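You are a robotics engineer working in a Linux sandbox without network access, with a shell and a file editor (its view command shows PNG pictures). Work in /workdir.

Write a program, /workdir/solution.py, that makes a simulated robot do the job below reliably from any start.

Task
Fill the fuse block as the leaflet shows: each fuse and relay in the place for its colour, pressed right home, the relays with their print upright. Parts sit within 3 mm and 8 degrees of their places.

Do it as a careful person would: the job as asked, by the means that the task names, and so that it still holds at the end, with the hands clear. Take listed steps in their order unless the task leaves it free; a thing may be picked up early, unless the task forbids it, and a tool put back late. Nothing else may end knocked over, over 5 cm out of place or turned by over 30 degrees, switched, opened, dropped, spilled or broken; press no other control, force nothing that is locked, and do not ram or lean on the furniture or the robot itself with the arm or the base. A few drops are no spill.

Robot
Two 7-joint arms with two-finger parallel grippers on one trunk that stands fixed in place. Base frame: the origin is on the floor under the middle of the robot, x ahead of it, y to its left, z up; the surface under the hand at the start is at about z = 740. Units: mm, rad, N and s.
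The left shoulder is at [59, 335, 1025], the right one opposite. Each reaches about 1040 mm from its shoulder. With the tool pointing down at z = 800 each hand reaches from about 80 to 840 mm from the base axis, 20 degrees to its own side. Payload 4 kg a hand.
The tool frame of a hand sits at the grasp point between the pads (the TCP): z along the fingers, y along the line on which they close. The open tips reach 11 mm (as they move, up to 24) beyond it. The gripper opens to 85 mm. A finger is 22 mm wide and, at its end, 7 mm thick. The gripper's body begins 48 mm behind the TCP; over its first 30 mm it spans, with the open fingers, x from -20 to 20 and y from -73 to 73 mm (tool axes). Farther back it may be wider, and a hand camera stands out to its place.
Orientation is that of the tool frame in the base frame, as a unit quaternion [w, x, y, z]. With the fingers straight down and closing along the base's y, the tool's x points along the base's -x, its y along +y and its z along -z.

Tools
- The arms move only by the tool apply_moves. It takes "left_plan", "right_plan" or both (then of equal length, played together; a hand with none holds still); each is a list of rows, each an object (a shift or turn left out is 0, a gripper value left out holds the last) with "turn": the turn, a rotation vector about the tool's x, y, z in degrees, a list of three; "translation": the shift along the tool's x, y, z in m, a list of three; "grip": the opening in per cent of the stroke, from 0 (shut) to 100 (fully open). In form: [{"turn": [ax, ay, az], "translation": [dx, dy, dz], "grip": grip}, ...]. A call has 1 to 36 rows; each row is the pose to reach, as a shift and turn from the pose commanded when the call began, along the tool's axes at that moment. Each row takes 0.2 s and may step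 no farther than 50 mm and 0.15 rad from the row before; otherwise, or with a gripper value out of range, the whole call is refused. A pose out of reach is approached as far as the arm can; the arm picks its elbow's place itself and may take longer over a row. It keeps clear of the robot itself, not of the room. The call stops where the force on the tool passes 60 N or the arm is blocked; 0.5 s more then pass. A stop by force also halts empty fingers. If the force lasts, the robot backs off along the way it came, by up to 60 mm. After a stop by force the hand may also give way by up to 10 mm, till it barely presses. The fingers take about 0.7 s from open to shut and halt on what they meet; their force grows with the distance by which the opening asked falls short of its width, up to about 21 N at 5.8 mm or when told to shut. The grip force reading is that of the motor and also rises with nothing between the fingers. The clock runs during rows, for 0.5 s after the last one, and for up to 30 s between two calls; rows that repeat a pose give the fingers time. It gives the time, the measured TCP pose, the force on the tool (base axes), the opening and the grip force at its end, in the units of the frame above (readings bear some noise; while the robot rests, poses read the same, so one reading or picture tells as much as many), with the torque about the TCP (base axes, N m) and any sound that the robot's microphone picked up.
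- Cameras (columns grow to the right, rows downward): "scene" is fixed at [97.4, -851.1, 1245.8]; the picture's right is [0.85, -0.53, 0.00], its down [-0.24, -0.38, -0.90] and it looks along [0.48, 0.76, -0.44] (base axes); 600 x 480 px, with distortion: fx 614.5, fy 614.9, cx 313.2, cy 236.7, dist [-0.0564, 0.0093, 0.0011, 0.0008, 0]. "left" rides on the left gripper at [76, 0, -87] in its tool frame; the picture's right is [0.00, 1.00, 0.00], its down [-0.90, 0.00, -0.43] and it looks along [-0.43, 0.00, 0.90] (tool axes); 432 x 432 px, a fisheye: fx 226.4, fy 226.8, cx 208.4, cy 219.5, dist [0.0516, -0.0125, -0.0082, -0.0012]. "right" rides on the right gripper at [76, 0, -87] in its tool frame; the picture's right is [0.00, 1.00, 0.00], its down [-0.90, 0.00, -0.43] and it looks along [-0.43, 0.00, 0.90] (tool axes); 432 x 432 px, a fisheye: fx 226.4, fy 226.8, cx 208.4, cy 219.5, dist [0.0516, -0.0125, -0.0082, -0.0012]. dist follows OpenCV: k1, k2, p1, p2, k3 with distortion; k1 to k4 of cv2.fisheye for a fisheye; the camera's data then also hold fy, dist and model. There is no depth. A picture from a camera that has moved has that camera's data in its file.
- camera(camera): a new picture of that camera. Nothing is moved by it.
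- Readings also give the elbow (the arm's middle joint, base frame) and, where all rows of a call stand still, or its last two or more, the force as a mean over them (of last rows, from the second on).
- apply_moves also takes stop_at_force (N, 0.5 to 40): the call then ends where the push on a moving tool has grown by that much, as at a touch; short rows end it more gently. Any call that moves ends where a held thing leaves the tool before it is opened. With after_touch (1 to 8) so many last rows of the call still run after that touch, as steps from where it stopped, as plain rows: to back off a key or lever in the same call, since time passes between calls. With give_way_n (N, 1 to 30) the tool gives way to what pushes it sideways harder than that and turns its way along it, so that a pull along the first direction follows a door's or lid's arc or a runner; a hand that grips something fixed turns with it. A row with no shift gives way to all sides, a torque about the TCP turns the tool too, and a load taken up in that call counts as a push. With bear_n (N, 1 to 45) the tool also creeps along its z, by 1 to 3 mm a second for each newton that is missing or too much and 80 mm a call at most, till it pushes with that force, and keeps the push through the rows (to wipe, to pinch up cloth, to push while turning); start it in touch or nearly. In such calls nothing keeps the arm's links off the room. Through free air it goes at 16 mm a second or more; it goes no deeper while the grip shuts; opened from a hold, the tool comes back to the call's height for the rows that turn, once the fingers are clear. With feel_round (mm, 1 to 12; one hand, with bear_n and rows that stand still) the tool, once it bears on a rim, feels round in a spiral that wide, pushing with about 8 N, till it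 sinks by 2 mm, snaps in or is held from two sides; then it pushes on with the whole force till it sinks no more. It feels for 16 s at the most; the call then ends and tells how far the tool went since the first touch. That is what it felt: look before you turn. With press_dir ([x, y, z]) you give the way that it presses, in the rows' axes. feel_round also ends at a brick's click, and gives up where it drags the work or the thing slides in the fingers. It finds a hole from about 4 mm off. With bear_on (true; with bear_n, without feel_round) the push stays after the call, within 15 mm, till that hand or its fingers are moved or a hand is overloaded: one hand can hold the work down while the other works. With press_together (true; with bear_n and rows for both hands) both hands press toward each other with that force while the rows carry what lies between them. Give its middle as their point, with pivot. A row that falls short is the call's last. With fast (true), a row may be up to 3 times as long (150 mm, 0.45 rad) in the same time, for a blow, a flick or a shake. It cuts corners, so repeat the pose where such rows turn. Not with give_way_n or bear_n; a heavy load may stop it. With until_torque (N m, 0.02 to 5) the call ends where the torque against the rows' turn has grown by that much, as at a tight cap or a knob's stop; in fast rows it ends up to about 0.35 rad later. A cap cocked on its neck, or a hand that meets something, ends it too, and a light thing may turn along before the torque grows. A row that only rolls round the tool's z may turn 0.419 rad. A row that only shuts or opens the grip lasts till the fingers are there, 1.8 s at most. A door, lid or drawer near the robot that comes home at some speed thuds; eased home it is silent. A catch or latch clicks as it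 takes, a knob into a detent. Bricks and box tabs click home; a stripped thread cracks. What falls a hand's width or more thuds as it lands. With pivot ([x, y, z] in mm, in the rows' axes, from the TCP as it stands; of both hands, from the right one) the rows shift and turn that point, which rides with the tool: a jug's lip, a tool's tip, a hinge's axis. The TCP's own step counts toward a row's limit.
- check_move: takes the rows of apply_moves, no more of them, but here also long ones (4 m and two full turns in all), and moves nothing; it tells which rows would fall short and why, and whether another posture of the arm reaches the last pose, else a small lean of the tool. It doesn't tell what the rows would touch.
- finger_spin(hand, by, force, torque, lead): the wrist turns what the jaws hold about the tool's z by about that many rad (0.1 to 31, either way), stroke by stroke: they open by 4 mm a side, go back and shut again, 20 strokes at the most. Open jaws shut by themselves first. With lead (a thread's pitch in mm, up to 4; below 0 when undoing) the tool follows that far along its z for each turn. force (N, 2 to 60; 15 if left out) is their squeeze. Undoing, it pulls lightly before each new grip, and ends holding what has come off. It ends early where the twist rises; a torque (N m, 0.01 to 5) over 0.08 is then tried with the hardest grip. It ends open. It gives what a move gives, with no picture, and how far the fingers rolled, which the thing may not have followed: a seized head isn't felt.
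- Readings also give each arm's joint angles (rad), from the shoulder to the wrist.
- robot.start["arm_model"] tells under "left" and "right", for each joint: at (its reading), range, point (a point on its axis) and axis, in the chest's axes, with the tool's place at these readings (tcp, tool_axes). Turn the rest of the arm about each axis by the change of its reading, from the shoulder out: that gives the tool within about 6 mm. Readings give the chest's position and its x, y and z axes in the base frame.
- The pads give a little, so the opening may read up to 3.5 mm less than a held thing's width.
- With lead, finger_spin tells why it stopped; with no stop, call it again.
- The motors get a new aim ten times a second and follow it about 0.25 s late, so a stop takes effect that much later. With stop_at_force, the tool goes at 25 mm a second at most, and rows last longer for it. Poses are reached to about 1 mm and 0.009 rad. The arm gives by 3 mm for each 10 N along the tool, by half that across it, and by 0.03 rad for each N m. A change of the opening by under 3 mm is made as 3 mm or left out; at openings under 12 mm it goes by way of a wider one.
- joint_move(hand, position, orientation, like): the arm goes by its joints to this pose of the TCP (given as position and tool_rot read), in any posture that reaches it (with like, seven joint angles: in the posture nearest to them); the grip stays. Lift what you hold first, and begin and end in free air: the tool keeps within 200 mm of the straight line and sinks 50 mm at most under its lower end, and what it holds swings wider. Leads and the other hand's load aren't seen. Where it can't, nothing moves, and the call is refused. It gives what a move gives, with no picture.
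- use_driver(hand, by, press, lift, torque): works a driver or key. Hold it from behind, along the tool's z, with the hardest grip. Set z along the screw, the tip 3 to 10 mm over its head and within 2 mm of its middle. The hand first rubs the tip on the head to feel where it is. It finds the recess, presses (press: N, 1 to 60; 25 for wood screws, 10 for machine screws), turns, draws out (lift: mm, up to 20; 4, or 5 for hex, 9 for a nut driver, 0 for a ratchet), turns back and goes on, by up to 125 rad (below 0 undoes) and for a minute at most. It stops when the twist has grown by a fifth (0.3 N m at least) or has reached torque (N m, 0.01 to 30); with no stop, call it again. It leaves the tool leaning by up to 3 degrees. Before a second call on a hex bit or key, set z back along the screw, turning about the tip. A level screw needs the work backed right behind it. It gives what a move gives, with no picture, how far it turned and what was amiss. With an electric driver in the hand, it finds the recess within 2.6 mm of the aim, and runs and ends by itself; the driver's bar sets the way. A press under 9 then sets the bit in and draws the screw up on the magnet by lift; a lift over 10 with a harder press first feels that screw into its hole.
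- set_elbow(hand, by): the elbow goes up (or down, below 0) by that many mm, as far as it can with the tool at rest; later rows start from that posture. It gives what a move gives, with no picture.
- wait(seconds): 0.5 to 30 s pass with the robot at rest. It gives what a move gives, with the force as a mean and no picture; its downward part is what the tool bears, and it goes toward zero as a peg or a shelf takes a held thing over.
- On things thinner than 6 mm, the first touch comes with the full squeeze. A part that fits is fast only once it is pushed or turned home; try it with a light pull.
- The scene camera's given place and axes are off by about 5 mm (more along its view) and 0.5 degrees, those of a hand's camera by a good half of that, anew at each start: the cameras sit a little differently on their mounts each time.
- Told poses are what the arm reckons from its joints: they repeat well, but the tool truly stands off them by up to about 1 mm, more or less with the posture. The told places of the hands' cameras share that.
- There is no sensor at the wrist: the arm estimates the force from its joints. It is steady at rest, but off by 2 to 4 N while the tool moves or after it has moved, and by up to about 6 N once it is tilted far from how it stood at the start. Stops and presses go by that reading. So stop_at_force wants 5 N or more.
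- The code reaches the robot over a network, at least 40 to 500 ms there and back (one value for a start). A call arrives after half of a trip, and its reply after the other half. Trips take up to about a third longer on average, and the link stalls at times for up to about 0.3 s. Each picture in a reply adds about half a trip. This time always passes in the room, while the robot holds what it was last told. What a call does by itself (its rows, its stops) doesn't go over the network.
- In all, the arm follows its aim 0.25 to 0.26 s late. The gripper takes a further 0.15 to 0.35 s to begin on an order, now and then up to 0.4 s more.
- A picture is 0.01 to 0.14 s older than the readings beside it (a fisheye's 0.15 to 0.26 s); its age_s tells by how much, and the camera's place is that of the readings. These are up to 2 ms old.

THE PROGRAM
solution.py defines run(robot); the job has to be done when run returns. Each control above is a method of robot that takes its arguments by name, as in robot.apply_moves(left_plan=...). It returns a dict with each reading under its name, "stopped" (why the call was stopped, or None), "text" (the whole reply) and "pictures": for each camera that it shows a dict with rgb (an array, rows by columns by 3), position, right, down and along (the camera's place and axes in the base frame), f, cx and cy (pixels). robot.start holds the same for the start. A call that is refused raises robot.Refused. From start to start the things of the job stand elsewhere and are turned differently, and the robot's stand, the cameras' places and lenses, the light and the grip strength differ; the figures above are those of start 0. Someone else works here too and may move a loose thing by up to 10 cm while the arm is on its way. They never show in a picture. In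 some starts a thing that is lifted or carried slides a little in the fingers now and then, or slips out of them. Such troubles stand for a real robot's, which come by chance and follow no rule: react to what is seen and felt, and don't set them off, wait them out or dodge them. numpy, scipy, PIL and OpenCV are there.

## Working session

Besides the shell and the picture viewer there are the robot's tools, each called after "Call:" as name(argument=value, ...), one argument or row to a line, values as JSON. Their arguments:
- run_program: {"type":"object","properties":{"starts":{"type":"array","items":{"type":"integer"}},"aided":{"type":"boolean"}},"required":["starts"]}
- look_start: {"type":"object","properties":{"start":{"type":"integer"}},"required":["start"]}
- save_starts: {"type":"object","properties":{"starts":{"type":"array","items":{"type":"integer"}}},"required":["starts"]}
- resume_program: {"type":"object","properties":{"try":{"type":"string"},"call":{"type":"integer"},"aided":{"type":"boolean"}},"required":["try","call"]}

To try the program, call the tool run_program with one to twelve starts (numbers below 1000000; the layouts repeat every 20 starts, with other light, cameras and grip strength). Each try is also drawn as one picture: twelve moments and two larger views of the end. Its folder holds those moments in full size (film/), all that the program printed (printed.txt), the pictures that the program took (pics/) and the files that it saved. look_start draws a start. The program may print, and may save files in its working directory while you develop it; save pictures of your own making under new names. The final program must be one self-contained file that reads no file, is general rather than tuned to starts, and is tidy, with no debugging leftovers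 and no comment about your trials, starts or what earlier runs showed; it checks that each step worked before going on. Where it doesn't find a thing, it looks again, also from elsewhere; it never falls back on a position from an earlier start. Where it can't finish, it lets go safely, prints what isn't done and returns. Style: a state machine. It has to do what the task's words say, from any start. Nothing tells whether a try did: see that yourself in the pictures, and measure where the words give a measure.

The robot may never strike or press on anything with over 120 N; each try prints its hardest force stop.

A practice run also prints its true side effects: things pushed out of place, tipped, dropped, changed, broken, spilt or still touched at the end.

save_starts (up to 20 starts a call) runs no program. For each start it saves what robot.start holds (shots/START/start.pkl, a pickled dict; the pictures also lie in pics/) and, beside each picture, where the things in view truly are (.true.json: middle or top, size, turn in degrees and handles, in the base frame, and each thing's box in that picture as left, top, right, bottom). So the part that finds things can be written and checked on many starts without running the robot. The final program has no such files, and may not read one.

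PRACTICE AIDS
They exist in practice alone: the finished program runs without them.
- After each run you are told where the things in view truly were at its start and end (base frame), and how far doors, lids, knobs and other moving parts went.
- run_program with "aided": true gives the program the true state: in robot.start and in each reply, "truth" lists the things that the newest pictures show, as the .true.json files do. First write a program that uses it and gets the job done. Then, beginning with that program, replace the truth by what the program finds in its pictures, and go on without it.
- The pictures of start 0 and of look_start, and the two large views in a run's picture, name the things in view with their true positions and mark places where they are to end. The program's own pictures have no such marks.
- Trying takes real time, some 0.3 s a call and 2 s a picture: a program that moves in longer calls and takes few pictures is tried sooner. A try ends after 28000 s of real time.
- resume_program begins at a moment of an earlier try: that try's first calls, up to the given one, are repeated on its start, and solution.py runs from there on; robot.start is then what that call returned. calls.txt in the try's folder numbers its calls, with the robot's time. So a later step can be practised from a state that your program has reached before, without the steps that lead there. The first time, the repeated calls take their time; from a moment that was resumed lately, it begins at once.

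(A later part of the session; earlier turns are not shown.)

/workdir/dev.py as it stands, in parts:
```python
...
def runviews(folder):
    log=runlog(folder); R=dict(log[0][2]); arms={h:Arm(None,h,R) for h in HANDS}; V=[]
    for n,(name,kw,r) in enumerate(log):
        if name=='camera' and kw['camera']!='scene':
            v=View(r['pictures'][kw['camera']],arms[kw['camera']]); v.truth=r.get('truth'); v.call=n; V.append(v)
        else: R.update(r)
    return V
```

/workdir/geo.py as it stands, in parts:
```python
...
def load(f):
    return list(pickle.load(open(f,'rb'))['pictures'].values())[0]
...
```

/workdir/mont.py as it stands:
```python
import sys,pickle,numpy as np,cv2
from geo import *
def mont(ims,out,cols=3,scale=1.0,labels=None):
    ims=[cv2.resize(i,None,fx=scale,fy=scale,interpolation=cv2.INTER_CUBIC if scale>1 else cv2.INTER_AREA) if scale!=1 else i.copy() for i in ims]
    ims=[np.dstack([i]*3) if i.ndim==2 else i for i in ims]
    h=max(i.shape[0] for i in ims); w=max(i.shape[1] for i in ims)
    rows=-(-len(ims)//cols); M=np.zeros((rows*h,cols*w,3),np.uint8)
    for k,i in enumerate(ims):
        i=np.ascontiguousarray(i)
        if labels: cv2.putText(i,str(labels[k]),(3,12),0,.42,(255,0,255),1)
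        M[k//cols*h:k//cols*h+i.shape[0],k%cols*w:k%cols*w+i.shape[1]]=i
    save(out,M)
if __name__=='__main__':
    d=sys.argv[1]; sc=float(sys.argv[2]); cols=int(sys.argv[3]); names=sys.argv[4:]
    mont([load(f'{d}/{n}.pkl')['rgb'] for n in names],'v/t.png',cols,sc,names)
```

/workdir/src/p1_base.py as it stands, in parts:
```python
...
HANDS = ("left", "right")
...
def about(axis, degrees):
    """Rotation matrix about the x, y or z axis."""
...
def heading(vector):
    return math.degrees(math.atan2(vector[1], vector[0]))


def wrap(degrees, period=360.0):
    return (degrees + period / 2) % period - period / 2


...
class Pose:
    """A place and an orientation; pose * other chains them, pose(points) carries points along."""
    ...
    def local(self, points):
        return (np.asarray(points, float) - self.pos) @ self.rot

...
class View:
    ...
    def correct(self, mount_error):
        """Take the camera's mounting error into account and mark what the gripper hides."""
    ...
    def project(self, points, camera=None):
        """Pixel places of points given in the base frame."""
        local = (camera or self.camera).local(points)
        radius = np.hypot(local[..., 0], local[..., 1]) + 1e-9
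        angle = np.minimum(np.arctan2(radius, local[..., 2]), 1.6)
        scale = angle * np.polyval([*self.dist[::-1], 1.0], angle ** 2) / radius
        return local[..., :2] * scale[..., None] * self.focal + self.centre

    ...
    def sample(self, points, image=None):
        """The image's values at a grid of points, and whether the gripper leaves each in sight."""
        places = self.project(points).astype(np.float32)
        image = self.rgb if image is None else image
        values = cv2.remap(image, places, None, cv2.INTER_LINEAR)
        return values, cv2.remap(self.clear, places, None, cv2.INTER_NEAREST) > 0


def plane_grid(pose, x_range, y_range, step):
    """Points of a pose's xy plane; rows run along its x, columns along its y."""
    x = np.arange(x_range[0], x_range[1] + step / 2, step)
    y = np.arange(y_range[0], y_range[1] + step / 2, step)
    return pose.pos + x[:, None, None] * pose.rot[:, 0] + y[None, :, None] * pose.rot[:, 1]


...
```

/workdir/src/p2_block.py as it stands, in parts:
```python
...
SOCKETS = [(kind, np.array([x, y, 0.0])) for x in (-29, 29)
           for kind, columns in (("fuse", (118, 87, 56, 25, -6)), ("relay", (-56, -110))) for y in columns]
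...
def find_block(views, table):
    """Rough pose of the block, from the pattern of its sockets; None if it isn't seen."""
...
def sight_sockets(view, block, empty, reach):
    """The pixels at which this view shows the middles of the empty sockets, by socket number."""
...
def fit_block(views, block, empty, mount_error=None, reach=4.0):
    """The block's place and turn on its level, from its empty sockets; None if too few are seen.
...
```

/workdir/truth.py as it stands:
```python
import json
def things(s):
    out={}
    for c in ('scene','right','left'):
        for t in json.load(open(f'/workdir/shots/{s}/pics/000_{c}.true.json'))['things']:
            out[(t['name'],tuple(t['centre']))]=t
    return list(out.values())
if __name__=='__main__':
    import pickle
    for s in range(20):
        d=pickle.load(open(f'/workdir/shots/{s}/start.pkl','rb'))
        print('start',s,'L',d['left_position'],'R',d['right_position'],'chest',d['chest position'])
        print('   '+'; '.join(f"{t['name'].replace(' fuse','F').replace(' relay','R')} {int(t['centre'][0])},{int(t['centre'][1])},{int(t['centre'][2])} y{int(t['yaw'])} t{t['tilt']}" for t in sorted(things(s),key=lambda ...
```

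```bash
cd /workdir
cat >> dev.py <<'E'
def folder(s): return f'/workdir/runs/{"010" if s<10 else "011"}_start{s}'
E
cat > t3.py <<'E'
from dev import *
out={}
for s in range(20):
    V=runviews(folder(s)); t=time.time()
    b0=find_block(V[:1],740); b0=fit_block(V[:1],b0,range(14),reach=6)
    res={}
    for h,idx in (('right',[0,1,2,6,7,9,10]),('left',[20,21,22,23,25,26])):
        vs=[V[i] for i in idx]; b=b0; m=np.zeros(6)
        for reach in (12,3):
            b,m=fit_block(vs,b,range(14),m,reach=reach)
            for v in vs: v.correct(m)
        e=[]
        for v in vs:
            f=sight_sockets(v,b,range(14),3)
            e.append((len(f), round(float(np.sqrt(np.mean([((v.project(b(SOCKETS[n][1]))-p)**2).sum() for n,p in f.items()]))),2) if f else 0))
        res[h]=(b,m); print(s,h[0],b.pos[:2],round(heading(b.rot[:,0]),2),m,e,round(time.time()-t,1))
    out[s]={h:(b.pos,b.rot,m) for h,(b,m) in res.items()}
pickle.dump(out,open('calib.pkl','wb'))
E
python3 t3.py
```

```text
0 r [ 529.71 -120.41] 0.09 [ 1.07 -3.2   4.25 -0.4  -0.02  0.22] [(9, 0.33), (5, 0.46), (11, 0.33), (11, 0.31), (11, 0.32), (12, 0.24), (8, 0.62)] 3.4
0 l [ 527.73 -119.48] -0.2 [ 2.26  1.63  3.7   0.06  0.22 -0.24] [(5, 0.51), (10, 0.32), (10, 0.25), (11, 0.45), (11, 0.39), (9, 0.2)] 4.2
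1 r [529.03 -18.76] 0.03 [ 0.99 -0.85  4.88 -0.13  0.11 -0.35] [(6, 0.37), (4, 0.56), (11, 0.35), (8, 0.37), (9, 0.66), (11, 0.59), (8, 0.19)] 3.2
1 l [529.9  -20.25] 0.05 [ 3.55  0.31  1.16 -0.29  0.   -0.16] [(3, 0.35), (9, 0.31), (8, 0.37), (8, 0.2), (9, 0.24), (7, 0.5)] 4.1
2 r [529.32 -18.5 ] -0.0 [ 2.37  1.41 -5.57 -0.19 -0.11 -0.03] [(6, 0.44), (4, 0.17), (10, 0.33), (6, 0.77), (10, 0.37), (10, 0.22), (6, 0.9)] 2.9
2 l [529.07 -21.42] -0.22 [-1.14  0.2  -5.14 -0.15 -0.16  0.25] [(5, 0.49), (10, 0.35), (8, 0.34), (8, 0.32), (11, 0.29), (9, 0.43)] 3.7
3 r [529.69 -67.51] -0.02 [-0.01 -0.92 -2.04 -0.08  0.22  0.16] [(7, 0.38), (5, 0.36), (11, 0.5), (8, 0.4), (10, 0.23), (11, 0.21), (8, 0.37)] 3.8
3 l [529.39 -70.73] -0.15 [ 0.84  0.42 -2.17 -0.13  0.26  0.04] [(6, 0.37), (9, 0.33), (8, 0.16), (8, 0.27), (10, 0.24), (8, 0.19)] 4.7
4 r [ 580.64 -119.84] 0.09 [-0.81 -0.34  2.17 -0.03  0.12 -0.39] [(6, 0.24), (4, 0.51), (11, 0.27), (7, 0.34), (11, 0.24), (10, 0.36), (6, 0.33)] 3.0
4 l [ 579.02 -120.16] -0.13 [ 1.26  2.62 -0.33 -0.26 -0.34  0.  ] [(4, 0.43), (9, 0.33), (8, 0.24), (8, 0.73), (10, 0.67), (8, 0.15)] 3.9
5 r [478.23 -19.88] 0.11 [ 0.5  -0.96  0.93 -0.03 -0.13 -0.02] [(6, 0.16), (3, 0.49), (9, 0.34), (6, 0.33), (10, 0.24), (10, 0.31), (7, 0.43)] 2.9
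5 l [479.98 -19.21] 0.09 [ 1.16  0.83  0.55 -0.3   0.2   0.2 ] [(6, 0.46), (9, 0.34), (8, 0.31), (9, 0.24), (10, 0.26), (10, 0.2)] 4.2
6 r [480.06 -18.84] -0.05 [ 3.48 -0.71  1.58 -0.15 -0.08  0.03] [(6, 0.21), (3, 0.25), (10, 0.29), (6, 0.3), (9, 0.22), (10, 0.51), (10, 0.3)] 4.4
6 l [478.68 -20.03] -0.0 [ 1.01 -0.89  4.28 -0.37  0.21 -0.24] [(4, 0.22), (7, 0.33), (8, 0.17), (8, 0.23), (8, 0.22), (10, 0.22)] 5.2
7 r [577.21  31.8 ] 0.16 [ 0.76 -0.61 -1.49 -0.11  0.12 -0.26] [(6, 0.53), (3, 0.16), (8, 0.4), (6, 0.71), (9, 0.22), (10, 0.33), (7, 0.35)] 3.1
7 l [579.79  30.07] -0.23 [ 0.95 -3.33 -2.39 -0.25  0.01  0.39] [(3, 0.24), (6, 0.41), (7, 0.41), (8, 0.42), (8, 0.57), (11, 0.33)] 3.9
8 r [ 577.58 -118.83] 0.05 [-1.44  1.9  -8.51 -0.18  0.32  0.15] [(8, 0.33), (6, 0.21), (11, 0.34), (10, 0.37), (12, 0.32), (11, 0.3), (6, 0.5)] 2.9
8 l [ 579.76 -120.44] 0.04 [-0.66 -0.27  1.73  0.03  0.12 -0.07] [(6, 0.65), (10, 0.38), (10, 0.51), (11, 0.41), (11, 0.51), (8, 0.08)] 3.8
9 r [630.2   30.91] 0.04 [-1.21 -1.17  1.08 -0.45  0.31 -0.03] [(6, 0.22), (3, 0.71), (10, 0.28), (7, 0.36), (9, 0.41), (10, 0.35), (9, 0.53)] 4.7
9 l [628.62  30.64] -0.06 [-2.07  1.17  8.21 -0.14 -0.08 -0.37] [(2, 0.33), (7, 0.26), (8, 0.2), (7, 0.64), (11, 0.54), (8, 0.44)] 5.9
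10 r [578.35 -68.65] 0.17 [-1.12 -3.62 -3.02 -0.27  0.14 -0.17] [(6, 0.46), (4, 1.12), (10, 0.5), (8, 0.51), (10, 0.21), (11, 0.4), (7, 0.29)] 2.4
10 l [579.36 -69.98] 0.04 [-0.84  0.4   6.56 -0.15  0.05 -0.3 ] [(6, 0.5), (10, 0.39), (8, 0.27), (8, 0.37), (10, 0.41), (10, 0.16)] 3.1
11 r [528.09 -19.02] 0.01 [-2.27  1.14 -2.83 -0.11 -0.02 -0.05] [(7, 0.29), (5, 0.27), (11, 0.61), (9, 0.34), (12, 0.81), (11, 0.66), (5, 0.71)] 3.4
11 l [529.99 -21.24] -0.1 [-0.13 -1.74  2.4  -0.01  0.    0.24] [(6, 0.26), (10, 0.32), (8, 0.25), (10, 0.36), (11, 0.49), (6, 0.61)] 4.9
12 r [ 578.64 -120.29] -0.05 [-0.82  1.82  4.46 -0.22 -0.15 -0.12] [(8, 0.3), (6, 0.39), (11, 0.4), (10, 0.17), (11, 0.34), (11, 0.27), (6, 0.27)] 3.0
12 l [ 579.84 -119.3 ] -0.11 [ 4.13  1.64  5.04 -0.02 -0.2   0.02] [(5, 0.4), (9, 0.39), (10, 0.34), (11, 0.28), (11, 0.33), (10, 0.48)] 4.1
13 r [579.05  79.14] -0.04 [-5.53 -0.29  1.2  -0.59  0.04  0.26] [(8, 0.33), (6, 0.45), (11, 0.22), (8, 0.23), (11, 0.17), (11, 0.24), (8, 0.21)] 3.5
13 l [578.91  80.92] 0.0 [ 0.26  2.7  -1.58 -0.13  0.04 -0.07] [(3, 0.22), (10, 0.29), (8, 0.26), (9, 0.21), (10, 0.29), (8, 0.32)] 4.4
14 r [480.24  78.88] 0.12 [ 2.59  0.49 -1.23 -0.3   0.09 -0.13] [(8, 0.39), (5, 0.49), (10, 0.39), (10, 0.35), (11, 0.36), (12, 0.41), (7, 0.44)] 3.0
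14 l [478.87  80.53] 0.16 [ 0.77 -1.2  -3.83 -0.27  0.17 -0.35] [(6, 0.34), (10, 0.29), (9, 0.53), (11, 0.28), (11, 0.54), (9, 0.29)] 3.8
15 r [479.38  29.24] -0.02 [-2.95 -1.3  -4.12 -0.23  0.16 -0.33] [(7, 0.38), (4, 0.23), (10, 0.37), (8, 0.28), (11, 0.27), (11, 0.25), (7, 0.34)] 3.9
15 l [478.55  31.24] 0.0 [ 0.7   0.29 -0.49  0.08  0.1  -0.1 ] [(5, 0.27), (10, 0.3), (8, 0.38), (9, 0.18), (10, 0.25), (10, 0.46)] 4.8
16 r [580.48 -69.75] -0.04 [ 2.51  0.65  4.   -0.27  0.01  0.01] [(5, 0.25), (6, 0.2), (11, 0.2), (11, 0.14), (11, 0.23), (12, 0.3), (8, 0.19)] 3.0
16 l [578.34 -69.69] -0.06 [ 0.25 -1.77  8.29 -0.04  0.03  0.09] [(6, 0.31), (9, 0.23), (10, 0.24), (10, 0.16), (11, 0.2), (7, 0.23)] 3.8
17 r [530.13 -69.26] -0.1 [ 1.72 -0.43 -1.96 -0.17  0.03  0.26] [(7, 0.39), (6, 0.31), (11, 0.3), (11, 0.24), (11, 0.19), (12, 0.23), (10, 0.64)] 3.2
17 l [528.56 -70.46] 0.01 [ 1.93  2.35 -4.19 -0.41  0.04  0.07] [(6, 0.32), (10, 0.3), (10, 0.6), (11, 0.24), (10, 0.78), (8, 0.59)] 4.4
18 r [ 528.73 -119.39] -0.12 [ 3.87 -0.3   0.78 -0.52 -0.06 -0.41] [(8, 0.28), (6, 0.89), (11, 0.36), (10, 0.18), (9, 0.27), (11, 0.21), (8, 0.26)] 3.2
18 l [ 529.86 -119.97] -0.02 [-4.07 -0.14  5.99 -0.06  0.07  0.18] [(5, 0.18), (9, 0.27), (9, 0.19), (9, 0.23), (11, 0.13), (10, 0.3)] 4.1
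19 r [530.02  80.83] -0.04 [-1.44  3.02 -3.58 -0.17  0.23  0.14] [(6, 0.72), (4, 0.36), (10, 0.38), (9, 0.31), (10, 0.42), (10, 0.21), (7, 0.32)] 3.4
19 l [528.48  79.48] -0.04 [-0.97  0.36  1.12 -0.2   0.05 -0.13] [(5, 0.31), (10, 0.27), (8, 0.41), (10, 0.28), (11, 0.57), (9, 0.35)] 4.3
```

```bash
cd /workdir; cat >> dev.py <<'E'
def survey(s):
    V=runviews(folder(s)); c=pickle.load(open('/workdir/calib.pkl','rb'))[s]
    for v in V: v.correct(c[v.hand][2])
    return V,{h:Pose(c[h][0],c[h][1]) for h in HANDS}
def gam(im,g=.7): return (255*(np.clip(im,0,255)/255.)**g).astype('uint8')
E
cat > t4.py <<'E'
from dev import *
import warnings; warnings.simplefilter('ignore')
ims=[]
for s in map(int,sys.argv[1:]):
    V,B=survey(s); row=[]
    for h,z,yr,idx in (('right',768,(-460,-60),range(8,20)),('left',749,(40,560),range(24,36))):
        P=plane_grid(Pose([*B[h].pos[:2],z]),(-250,220),yr,1.0); st=[]
        for i in idx:
            im,seen=V[i].sample(P); d=P-V[i].camera.pos; seen&=np.hypot(d[...,0],d[...,1])<0.85*-d[...,2]
            st.append(np.where(seen[...,None],im,np.nan).astype('float32'))
        row.append(np.nan_to_num(np.nanmedian(st,0)).astype('uint8'))
    ims.append(np.hstack(row))
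mont(ims,'v/t.png',2,1.0,sys.argv[1:])
E
python3 t4.py 0 4 9 14 16 18
```

```text
(no output)
```

View /workdir/v/t.png

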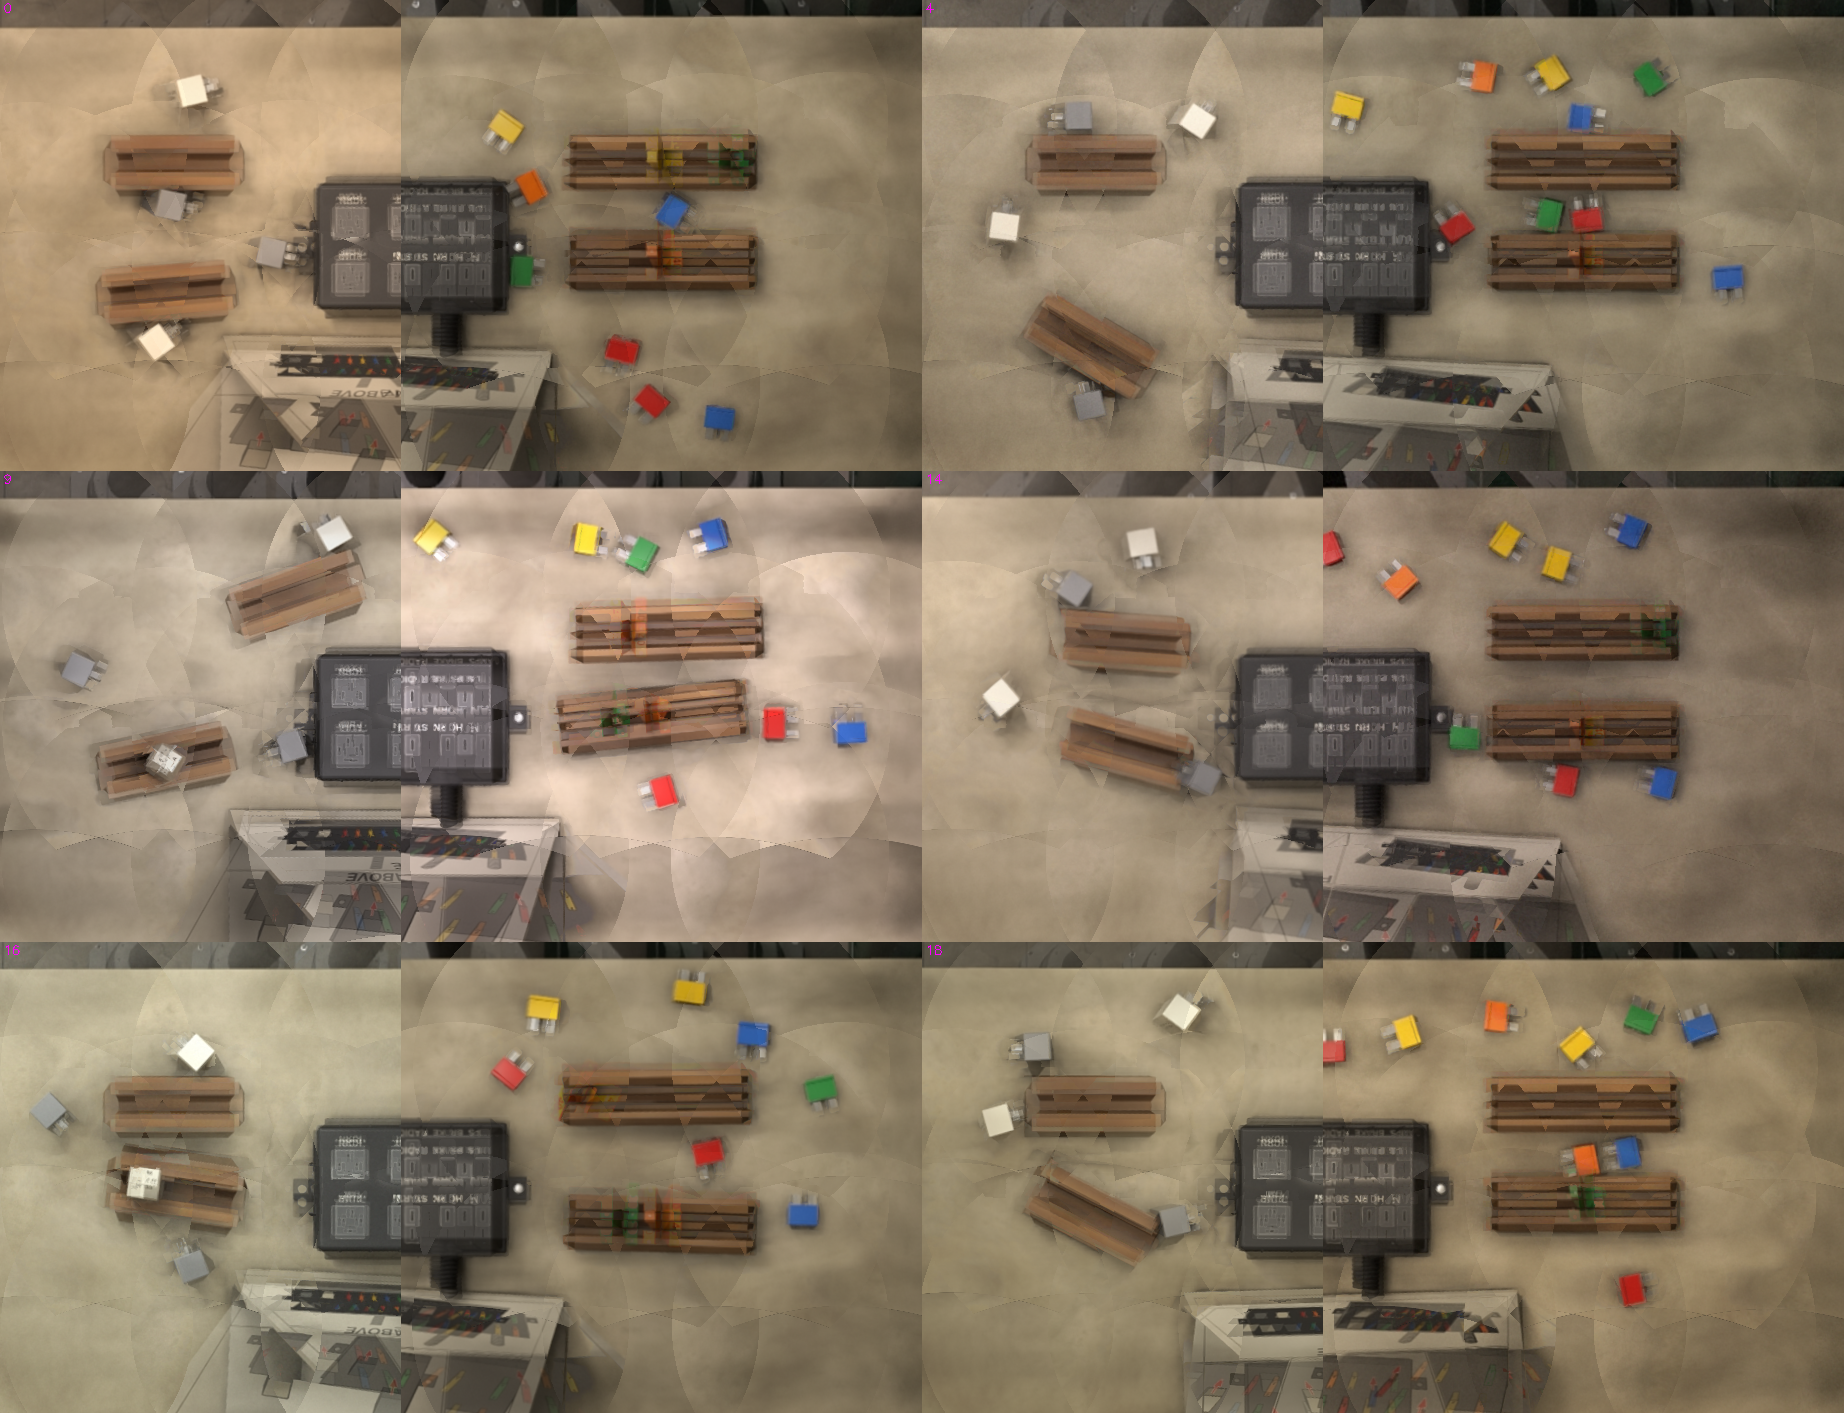

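```bash
cd /workdir; cat > t2.py <<'E'
from dev import *
from geo import load
L=[('007','p2',208,235),('007','h1b',208,235),('007','h3a',208,215),('007','h3b',208,235),('007','i0',208,235),('008','p0',208,200),('008','p2',208,225),('004','a8',197,200)]
ims=[]
for r,n,u,v in L:
    im=load(f'runs/{r}_start0/{n}.pkl')['rgb']; ims.append(gam(im[v-55:v+55,u-55:u+55]))
mont(ims,'v/t.png',4,3.6,[l[1] for l in L])
E
python3 t2.py
```

```text
(no output)
```

View /workdir/v/t.png

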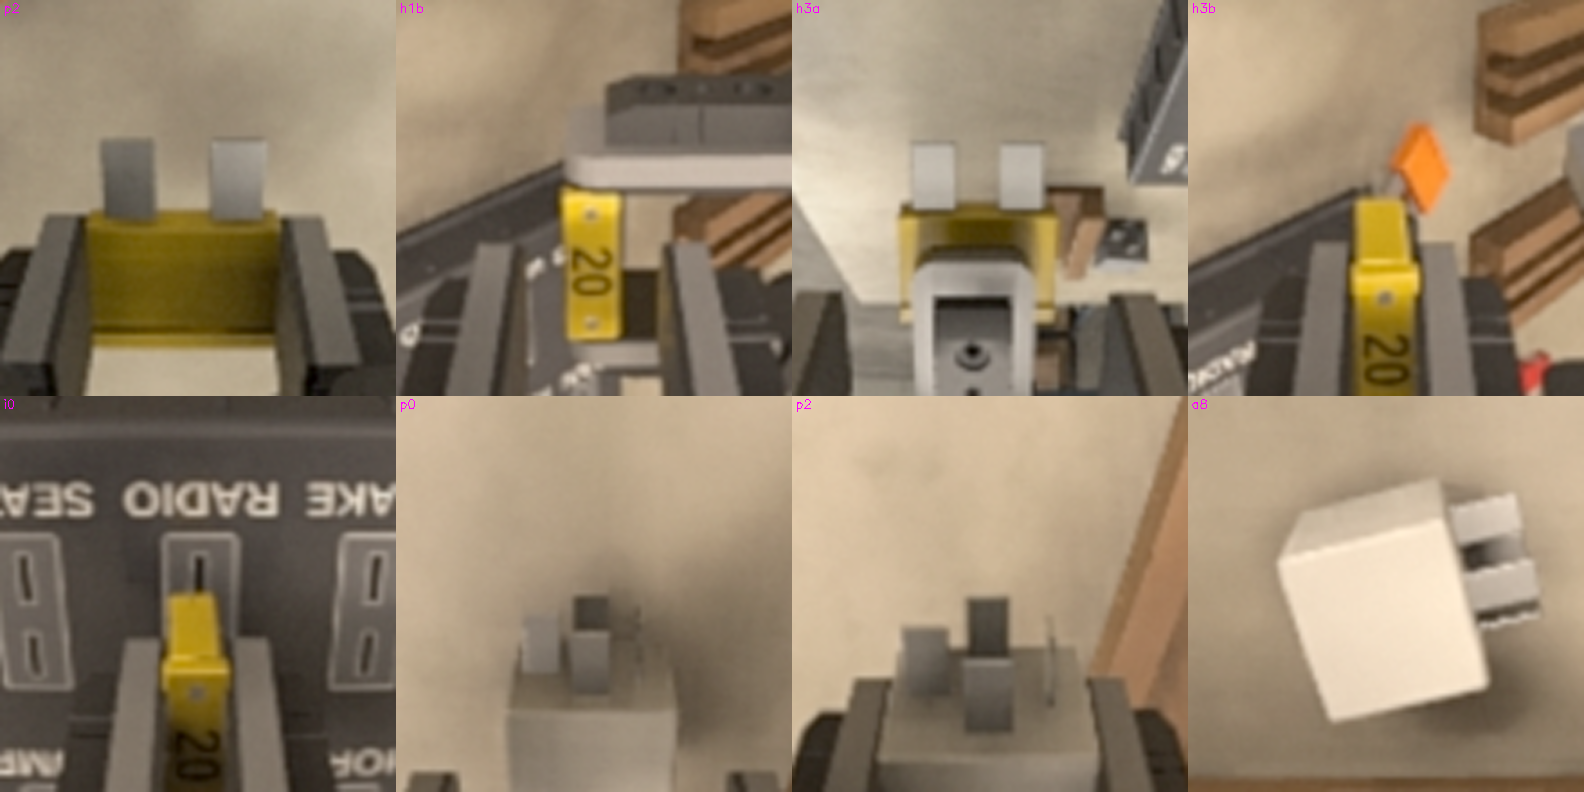

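```bash
cd /workdir
cat > t5.py <<'E'
from dev import *
import matplotlib; matplotlib.use('Agg'); import matplotlib.pyplot as plt
D={}
for s in range(20):
    V,B=survey(s); T=things(s); ch={'left':[],'right':[]}
    for i in list(range(8,20))+list(range(24,36)):
        v=V[i]; b=B[v.hand]
        P=plane_grid(Pose([*b.pos[:2],740]),(-220,80),(-460,560),5.); im,seen=v.sample(P); d=P-v.camera.pos; seen&=np.hypot(d[...,0],d[...,1])<1.2*-d[...,2]
        L=b.local(P); seen&=~((np.abs(L[...,0])<100)&(np.abs(L[...,1])<170))
        l=np.log(im[seen].astype(float)+4); t=np.median(l,0); ch[v.hand].append([t[0]-t[1],t[2]-t[1],np.exp(t[1])])
        img=np.log(v.rgb.astype('float32')+4)-t.astype('float32')
        D.setdefault('table',[]).append((l-t)[::100])
        for th in T:
            n=th['name']; c=np.array(th['centre'],float)
            if 'leaflet' in n: continue
            if 'stand' in n: pts=c+np.array([[x,y,10.5] for x in (-50,-20,10,50) for y in (-21,21)])@about('z',th['yaw']).T; n='wood'
            elif th['tilt']>60:
                pts=c+np.array([[x-6,y,4 if 'fuse' in n else 14] for x in (-6,0,6) for y in (-8,0,8)])@about('z',th['yaw']).T
            else: pts=c+np.array([[x,0,17] for x in (-2,0,2)])
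            d=c-v.camera.pos
            if np.hypot(d[0],d[1])>0.8*-d[2]: continue
            val,seen=v.sample(pts[None],img)
            if seen.all(): D.setdefault(n.split()[0],[]).append(np.median(val[0],0)[None])
    print(s,*[(np.mean(c,0).round(2),np.std(c,0).round(3)) for c in ch.values()])
fig,ax=plt.subplots(1,3,figsize=(18,7))
col=dict(table='tan',wood='saddlebrown',yellow='gold',green='g',orange='darkorange',red='r',blue='b',grey='k',white='c')
for k,v in D.items():
    v=np.vstack(v); a,b,g=v[:,0]-v[:,1],v[:,2]-v[:,1],v.mean(1)
    ax[0].plot(a,b,'.',c=col[k],ms=3)
    if k in('table','grey','white','wood'): ax[1].plot(b-a,g,'.',c=col[k],ms=3); ax[2].plot(a,b,'.',c=col[k],ms=3)
    print(k,len(v),np.percentile(a,[2,50,98]),np.percentile(b,[2,50,98]),np.percentile(v.max(1),[2,50,98]))
ax[1].set_xlim(-.8,.6);ax[2].set_xlim(-.3,.6);ax[2].set_ylim(-.4,.4)
for a in ax:a.grid()
plt.tight_layout();plt.savefig('v/t.png',dpi=85)
E
python3 t5.py
```

```text
Traceback (most recent call last):
  File "/workdir/t5.py", line 2, in <module>
    import matplotlib; matplotlib.use('Agg'); import matplotlib.pyplot as plt
    ^^^^^^^^^^^^^^^^^
ModuleNotFoundError: No module named 'matplotlib'
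```

View /workdir/v/t.png

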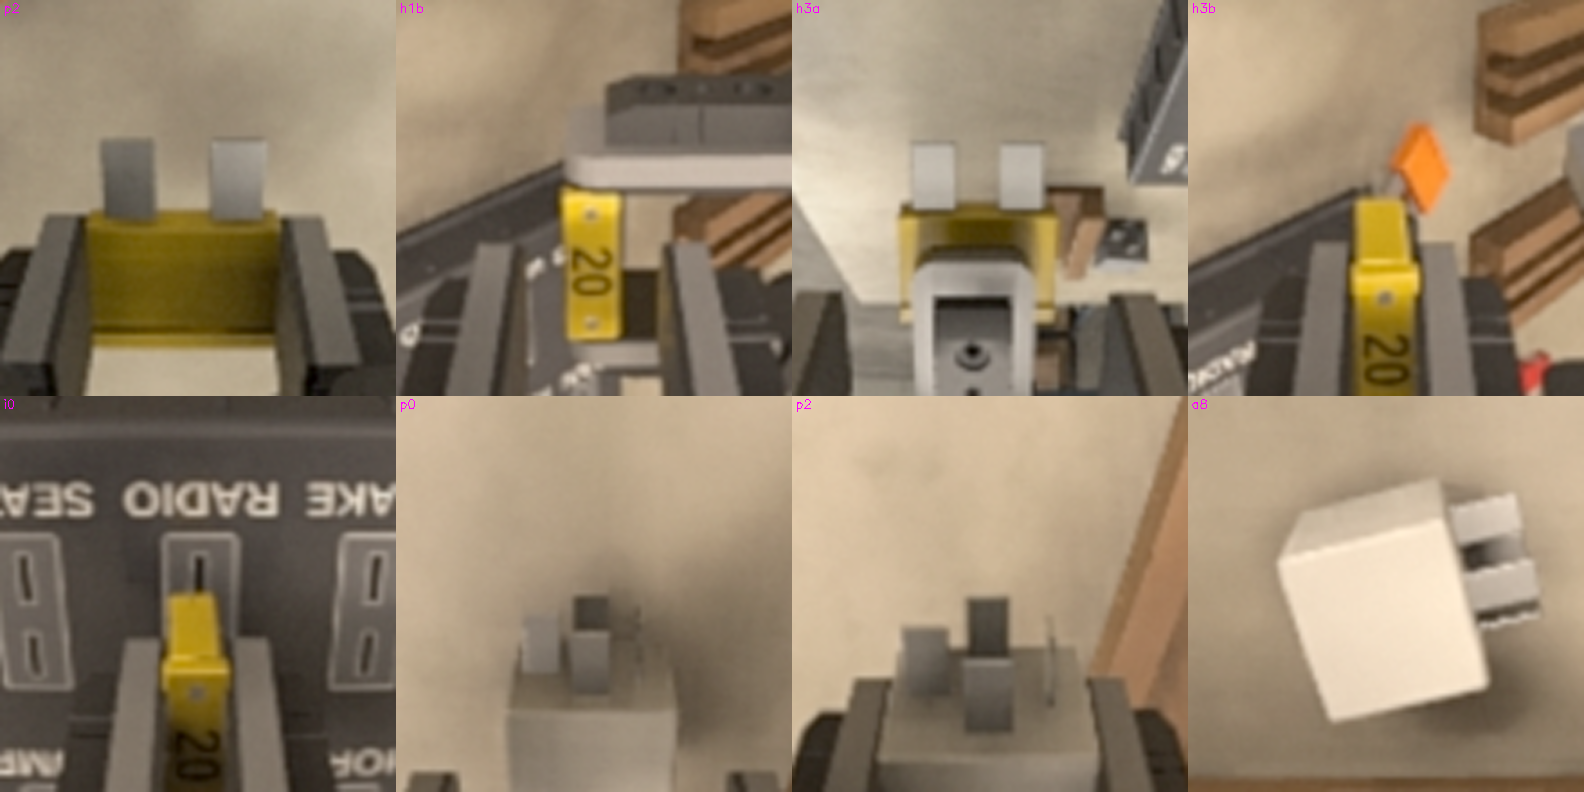

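```bash
cd /workdir; cat >> dev.py <<'E'
COL=dict(table=(210,180,140),wood=(139,69,19),yellow=(220,190,0),green=(0,150,0),orange=(255,120,0),red=(255,0,0),blue=(0,0,255),grey=(0,0,0),white=(0,200,200))
def scatter(D,xr,yr,tick,size=520):
    im=np.full((size,size,3),255,'uint8')
    fx=lambda x:int((x-xr[0])/(xr[1]-xr[0])*size); fy=lambda y:int(size-(y-yr[0])/(yr[1]-yr[0])*size)
    for t in np.arange(-40,40)*tick:
        cv2.line(im,(fx(t),0),(fx(t),size),(220,)*3); cv2.line(im,(0,fy(t)),(size,fy(t)),(220,)*3)
        cv2.putText(im,f'{t:.1f}',(fx(t),size-3),0,.35,(0,0,0)); cv2.putText(im,f'{t:.1f}',(0,fy(t)),0,.35,(0,0,0))
    for k,(x,y) in D.items():
        for a,b in zip(x,y): cv2.circle(im,(fx(a),fy(b)),1,COL.get(k,(255,0,255)),-1)
    return im
E
python3 - <<'E'
s=open('/workdir/t5.py').read()
s=s.replace("import matplotlib; matplotlib.use('Agg'); import matplotlib.pyplot as plt\n","")
s=s[:s.index("fig,ax")]+'''
D={k:np.vstack(v) for k,v in D.items()}
for k,v in D.items():
    a,b=v[:,0]-v[:,1],v[:,2]-v[:,1]
    print(k,len(v),np.percentile(a,[2,50,98]),np.percentile(b,[2,50,98]),np.percentile(v.max(1),[2,50,98]))
ab={k:(v[:,0]-v[:,1],v[:,2]-v[:,1]) for k,v in D.items()}
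mont([scatter(ab,(-2,2.5),(-2.5,1.5),.5),scatter(ab,(-.3,.6),(-.45,.45),.1),scatter({k:(v[:,2]-v[:,0],v.mean(1)) for k,v in D.items()},(-.8,.6),(-1.2,.9),.2)],'v/t.png',3)
'''
open('/workdir/t5.py','w').write(s)
E
python3 t5.py
```

```text
0 (array([  0.14,  -0.24, 123.42]), array([ 0.03,  0.01, 13.34])) (array([  0.16,  -0.25, 160.25]), array([ 0.  ,  0.01, 10.29]))
1 (array([  0.1 ,  -0.13, 132.87]), array([ 0.03,  0.01, 12.8 ])) (array([  0.12,  -0.15, 130.83]), array([0.02, 0.01, 9.68]))
2 (array([  0.12,  -0.23, 115.33]), array([ 0.02,  0.01, 13.18])) (array([  0.08,  -0.17, 156.92]), array([ 0.02,  0.01, 10.62]))
3 (array([  0.07,  -0.18, 126.42]), array([ 0.02,  0.01, 10.61])) (array([  0.1,  -0.2, 155.5]), array([0.01, 0.01, 9.47]))
4 (array([  0.12,  -0.21, 121.46]), array([ 0.03,  0.01, 11.02])) (array([  0.1 ,  -0.18, 157.5 ]), array([0.  , 0.01, 8.45]))
5 (array([  0.12,  -0.22, 130.92]), array([ 0.03,  0.01, 12.6 ])) (array([  0.06,  -0.19, 149.33]), array([ 0.  ,  0.01, 10.39]))
6 (array([  0.12,  -0.17, 133.87]), array([ 0.03,  0.01, 16.43])) (array([  0.11,  -0.15, 137.83]), array([ 0.  ,  0.01, 12.02]))
7 (array([  0.03,  -0.21, 137.08]), array([ 0.03,  0.01, 17.44])) (array([  0.08,  -0.21, 158.46]), array([ 0.02,  0.01, 18.79]))
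8 (array([  0.09,  -0.2 , 125.67]), array([ 0.03,  0.01, 11.4 ])) (array([  0.09,  -0.16, 158.79]), array([0.  , 0.01, 6.68]))
9 (array([  0.14,  -0.13, 171.  ]), array([ 0.02,  0.01, 16.48])) (array([  0.09,  -0.13, 164.42]), array([ 0.01,  0.01, 14.63]))
10 (array([  0.18,  -0.25, 146.08]), array([ 0.01,  0.01, 12.5 ])) (array([  0.1 ,  -0.16, 176.08]), array([ 0.01,  0.01, 10.2 ]))
11 (array([ 0.11, -0.17, 99.92]), array([ 0.03,  0.01, 10.52])) (array([  0.07,  -0.16, 138.83]), array([0.  , 0.01, 5.61]))
12 (array([  0.08,  -0.17, 100.42]), array([ 0.03,  0.02, 11.54])) (array([  0.06,  -0.14, 149.5 ]), array([0.  , 0.01, 7.89]))
13 (array([  0.14,  -0.23, 112.58]), array([ 0.03,  0.02, 11.58])) (array([  0.13,  -0.2 , 157.75]), array([ 0.01,  0.01, 10.07]))
14 (array([  0.16,  -0.18, 111.5 ]), array([0.03, 0.02, 9.33])) (array([  0.12,  -0.16, 155.58]), array([0.01, 0.02, 9.79]))
15 (array([  0.15,  -0.27, 129.46]), array([ 0.03,  0.02, 13.71])) (array([  0.13,  -0.21, 157.  ]), array([0.01, 0.  , 8.33]))
16 (array([  0.12,  -0.23, 125.17]), array([ 0.03,  0.01, 14.37])) (array([  0.06,  -0.18, 167.58]), array([0.01, 0.01, 8.56]))
17 (array([  0.09,  -0.16, 105.17]), array([0.01, 0.01, 7.07])) (array([  0.07,  -0.13, 138.83]), array([0.  , 0.01, 7.25]))
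18 (array([  0.15,  -0.28, 126.08]), array([ 0.02,  0.01, 10.59])) (array([  0.1 ,  -0.24, 145.67]), array([ 0.02,  0.01, 10.57]))
19 (array([  0.14,  -0.25, 138.58]), array([ 0.02,  0.02, 11.33])) (array([  0.14,  -0.25, 132.08]), array([0.01, 0.01, 7.54]))
table 13783 [-0.1  -0.    0.35] [-0.45  0.    0.1 ] [-1.31  0.02  0.42]
grey 159 [-0.09 -0.06 -0.04] [0.1  0.15 0.17] [-0.28  0.08  0.3 ]
white 163 [-0.13 -0.05 -0.03] [0.06 0.09 0.16] [0.11 0.48 0.65]
yellow 132 [-0.09  0.08  0.13] [-2.27 -0.99 -0.19] [0.03 0.39 0.63]
orange 154 [0.05 0.52 0.65] [-1.31 -0.53  0.03] [-0.12  0.37  0.61]
green 157 [-1.09 -0.79 -0.15] [-0.56 -0.38  0.08] [-0.38  0.12  0.72]
red 175 [0.06 1.15 1.55] [-0.03  0.1   0.17] [-0.21  0.27  0.56]
blue 151 [-0.86 -0.65 -0.12] [0.27 0.74 0.81] [0.17 0.47 0.82]
wood 115 [0.11 0.16 0.21] [-0.23 -0.11 -0.02] [-0.34 -0.08  0.1 ]
```

View /workdir/v/t.png

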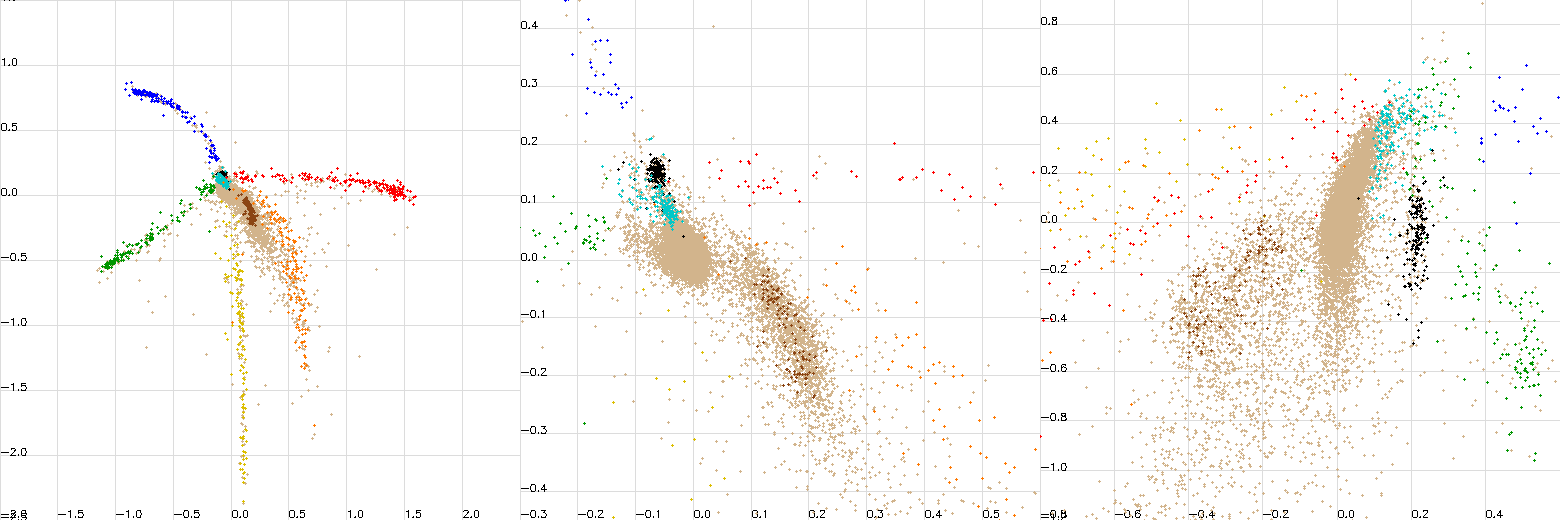

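```bash
cd /workdir; python3 - <<'E'
s=open('/workdir/t5.py').read()
s=s[:s.index("for k,v in D.items():\n    a,b")].replace("    print(s,*[","    #")+'''
H={}
for k,v in D.items():
    w=np.exp(v-[-.06,0,.13]).astype('float32'); hsv=cv2.cvtColor(w[None],cv2.COLOR_RGB2HSV)[0]; H[k]=hsv
    hsv[:,0]=wrap(hsv[:,0]-150)+150
    print(k,*[np.percentile(hsv[:,i],[2,10,50,90,98]) for i in range(3)])
mont([scatter({k:(v[:,0]/100,v[:,1]) for k,v in H.items()},(-.3,.8),(0,1.1),.1,750),scatter({k:(v[:,2]/2,v[:,1]) for k,v in H.items() if k in('table','wood','orange','grey','white')},(0,1.1),(0,1.1),.1,750)],'v/t.png',3)
'''
s=s.replace("+4)","+.5)")
open('/workdir/t5.py','w').write(s)
E
python3 t5.py
```

```text
table [ 22.93  27.97  39.97  49.05 129.42] [0.06 0.11 0.17 0.42 0.74] [0.27 0.66 1.07 1.3  1.49]
grey [ 30.47 204.73 229.07 253.91 284.28] [0.01 0.01 0.03 0.05 0.07] [0.66 0.77 0.95 1.09 1.2 ]
white [ 28.92  35.52  46.52 189.24 231.74] [0.01 0.02 0.05 0.08 0.09] [1.06 1.23 1.5  1.62 1.75]
yellow [45.89 47.14 49.55 55.62 66.42] [0.3  0.46 0.72 0.92 0.94] [1.1  1.24 1.56 1.86 1.92]
orange [15.44 17.87 22.75 26.11 33.7 ] [0.23 0.44 0.72 0.86 0.9 ] [0.94 1.08 1.53 1.86 1.97]
green [125.51 131.62 134.16 148.4  161.84] [0.09 0.12 0.53 0.65 0.67] [0.67 0.88 1.13 1.74 1.99]
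red [-15.95  -2.59   0.99   2.14   3.87] [0.12 0.18 0.73 0.83 0.86] [0.86 1.15 1.39 1.68 1.81]
blue [216.96 218.27 219.72 223.07 225.02] [0.19 0.27 0.71 0.78 0.79] [1.04 1.18 1.42 1.75 2.04]
wood [24.75 25.46 27.96 31.05 32.62] [0.29 0.3  0.37 0.45 0.46] [0.75 0.8  0.97 1.14 1.18]
```

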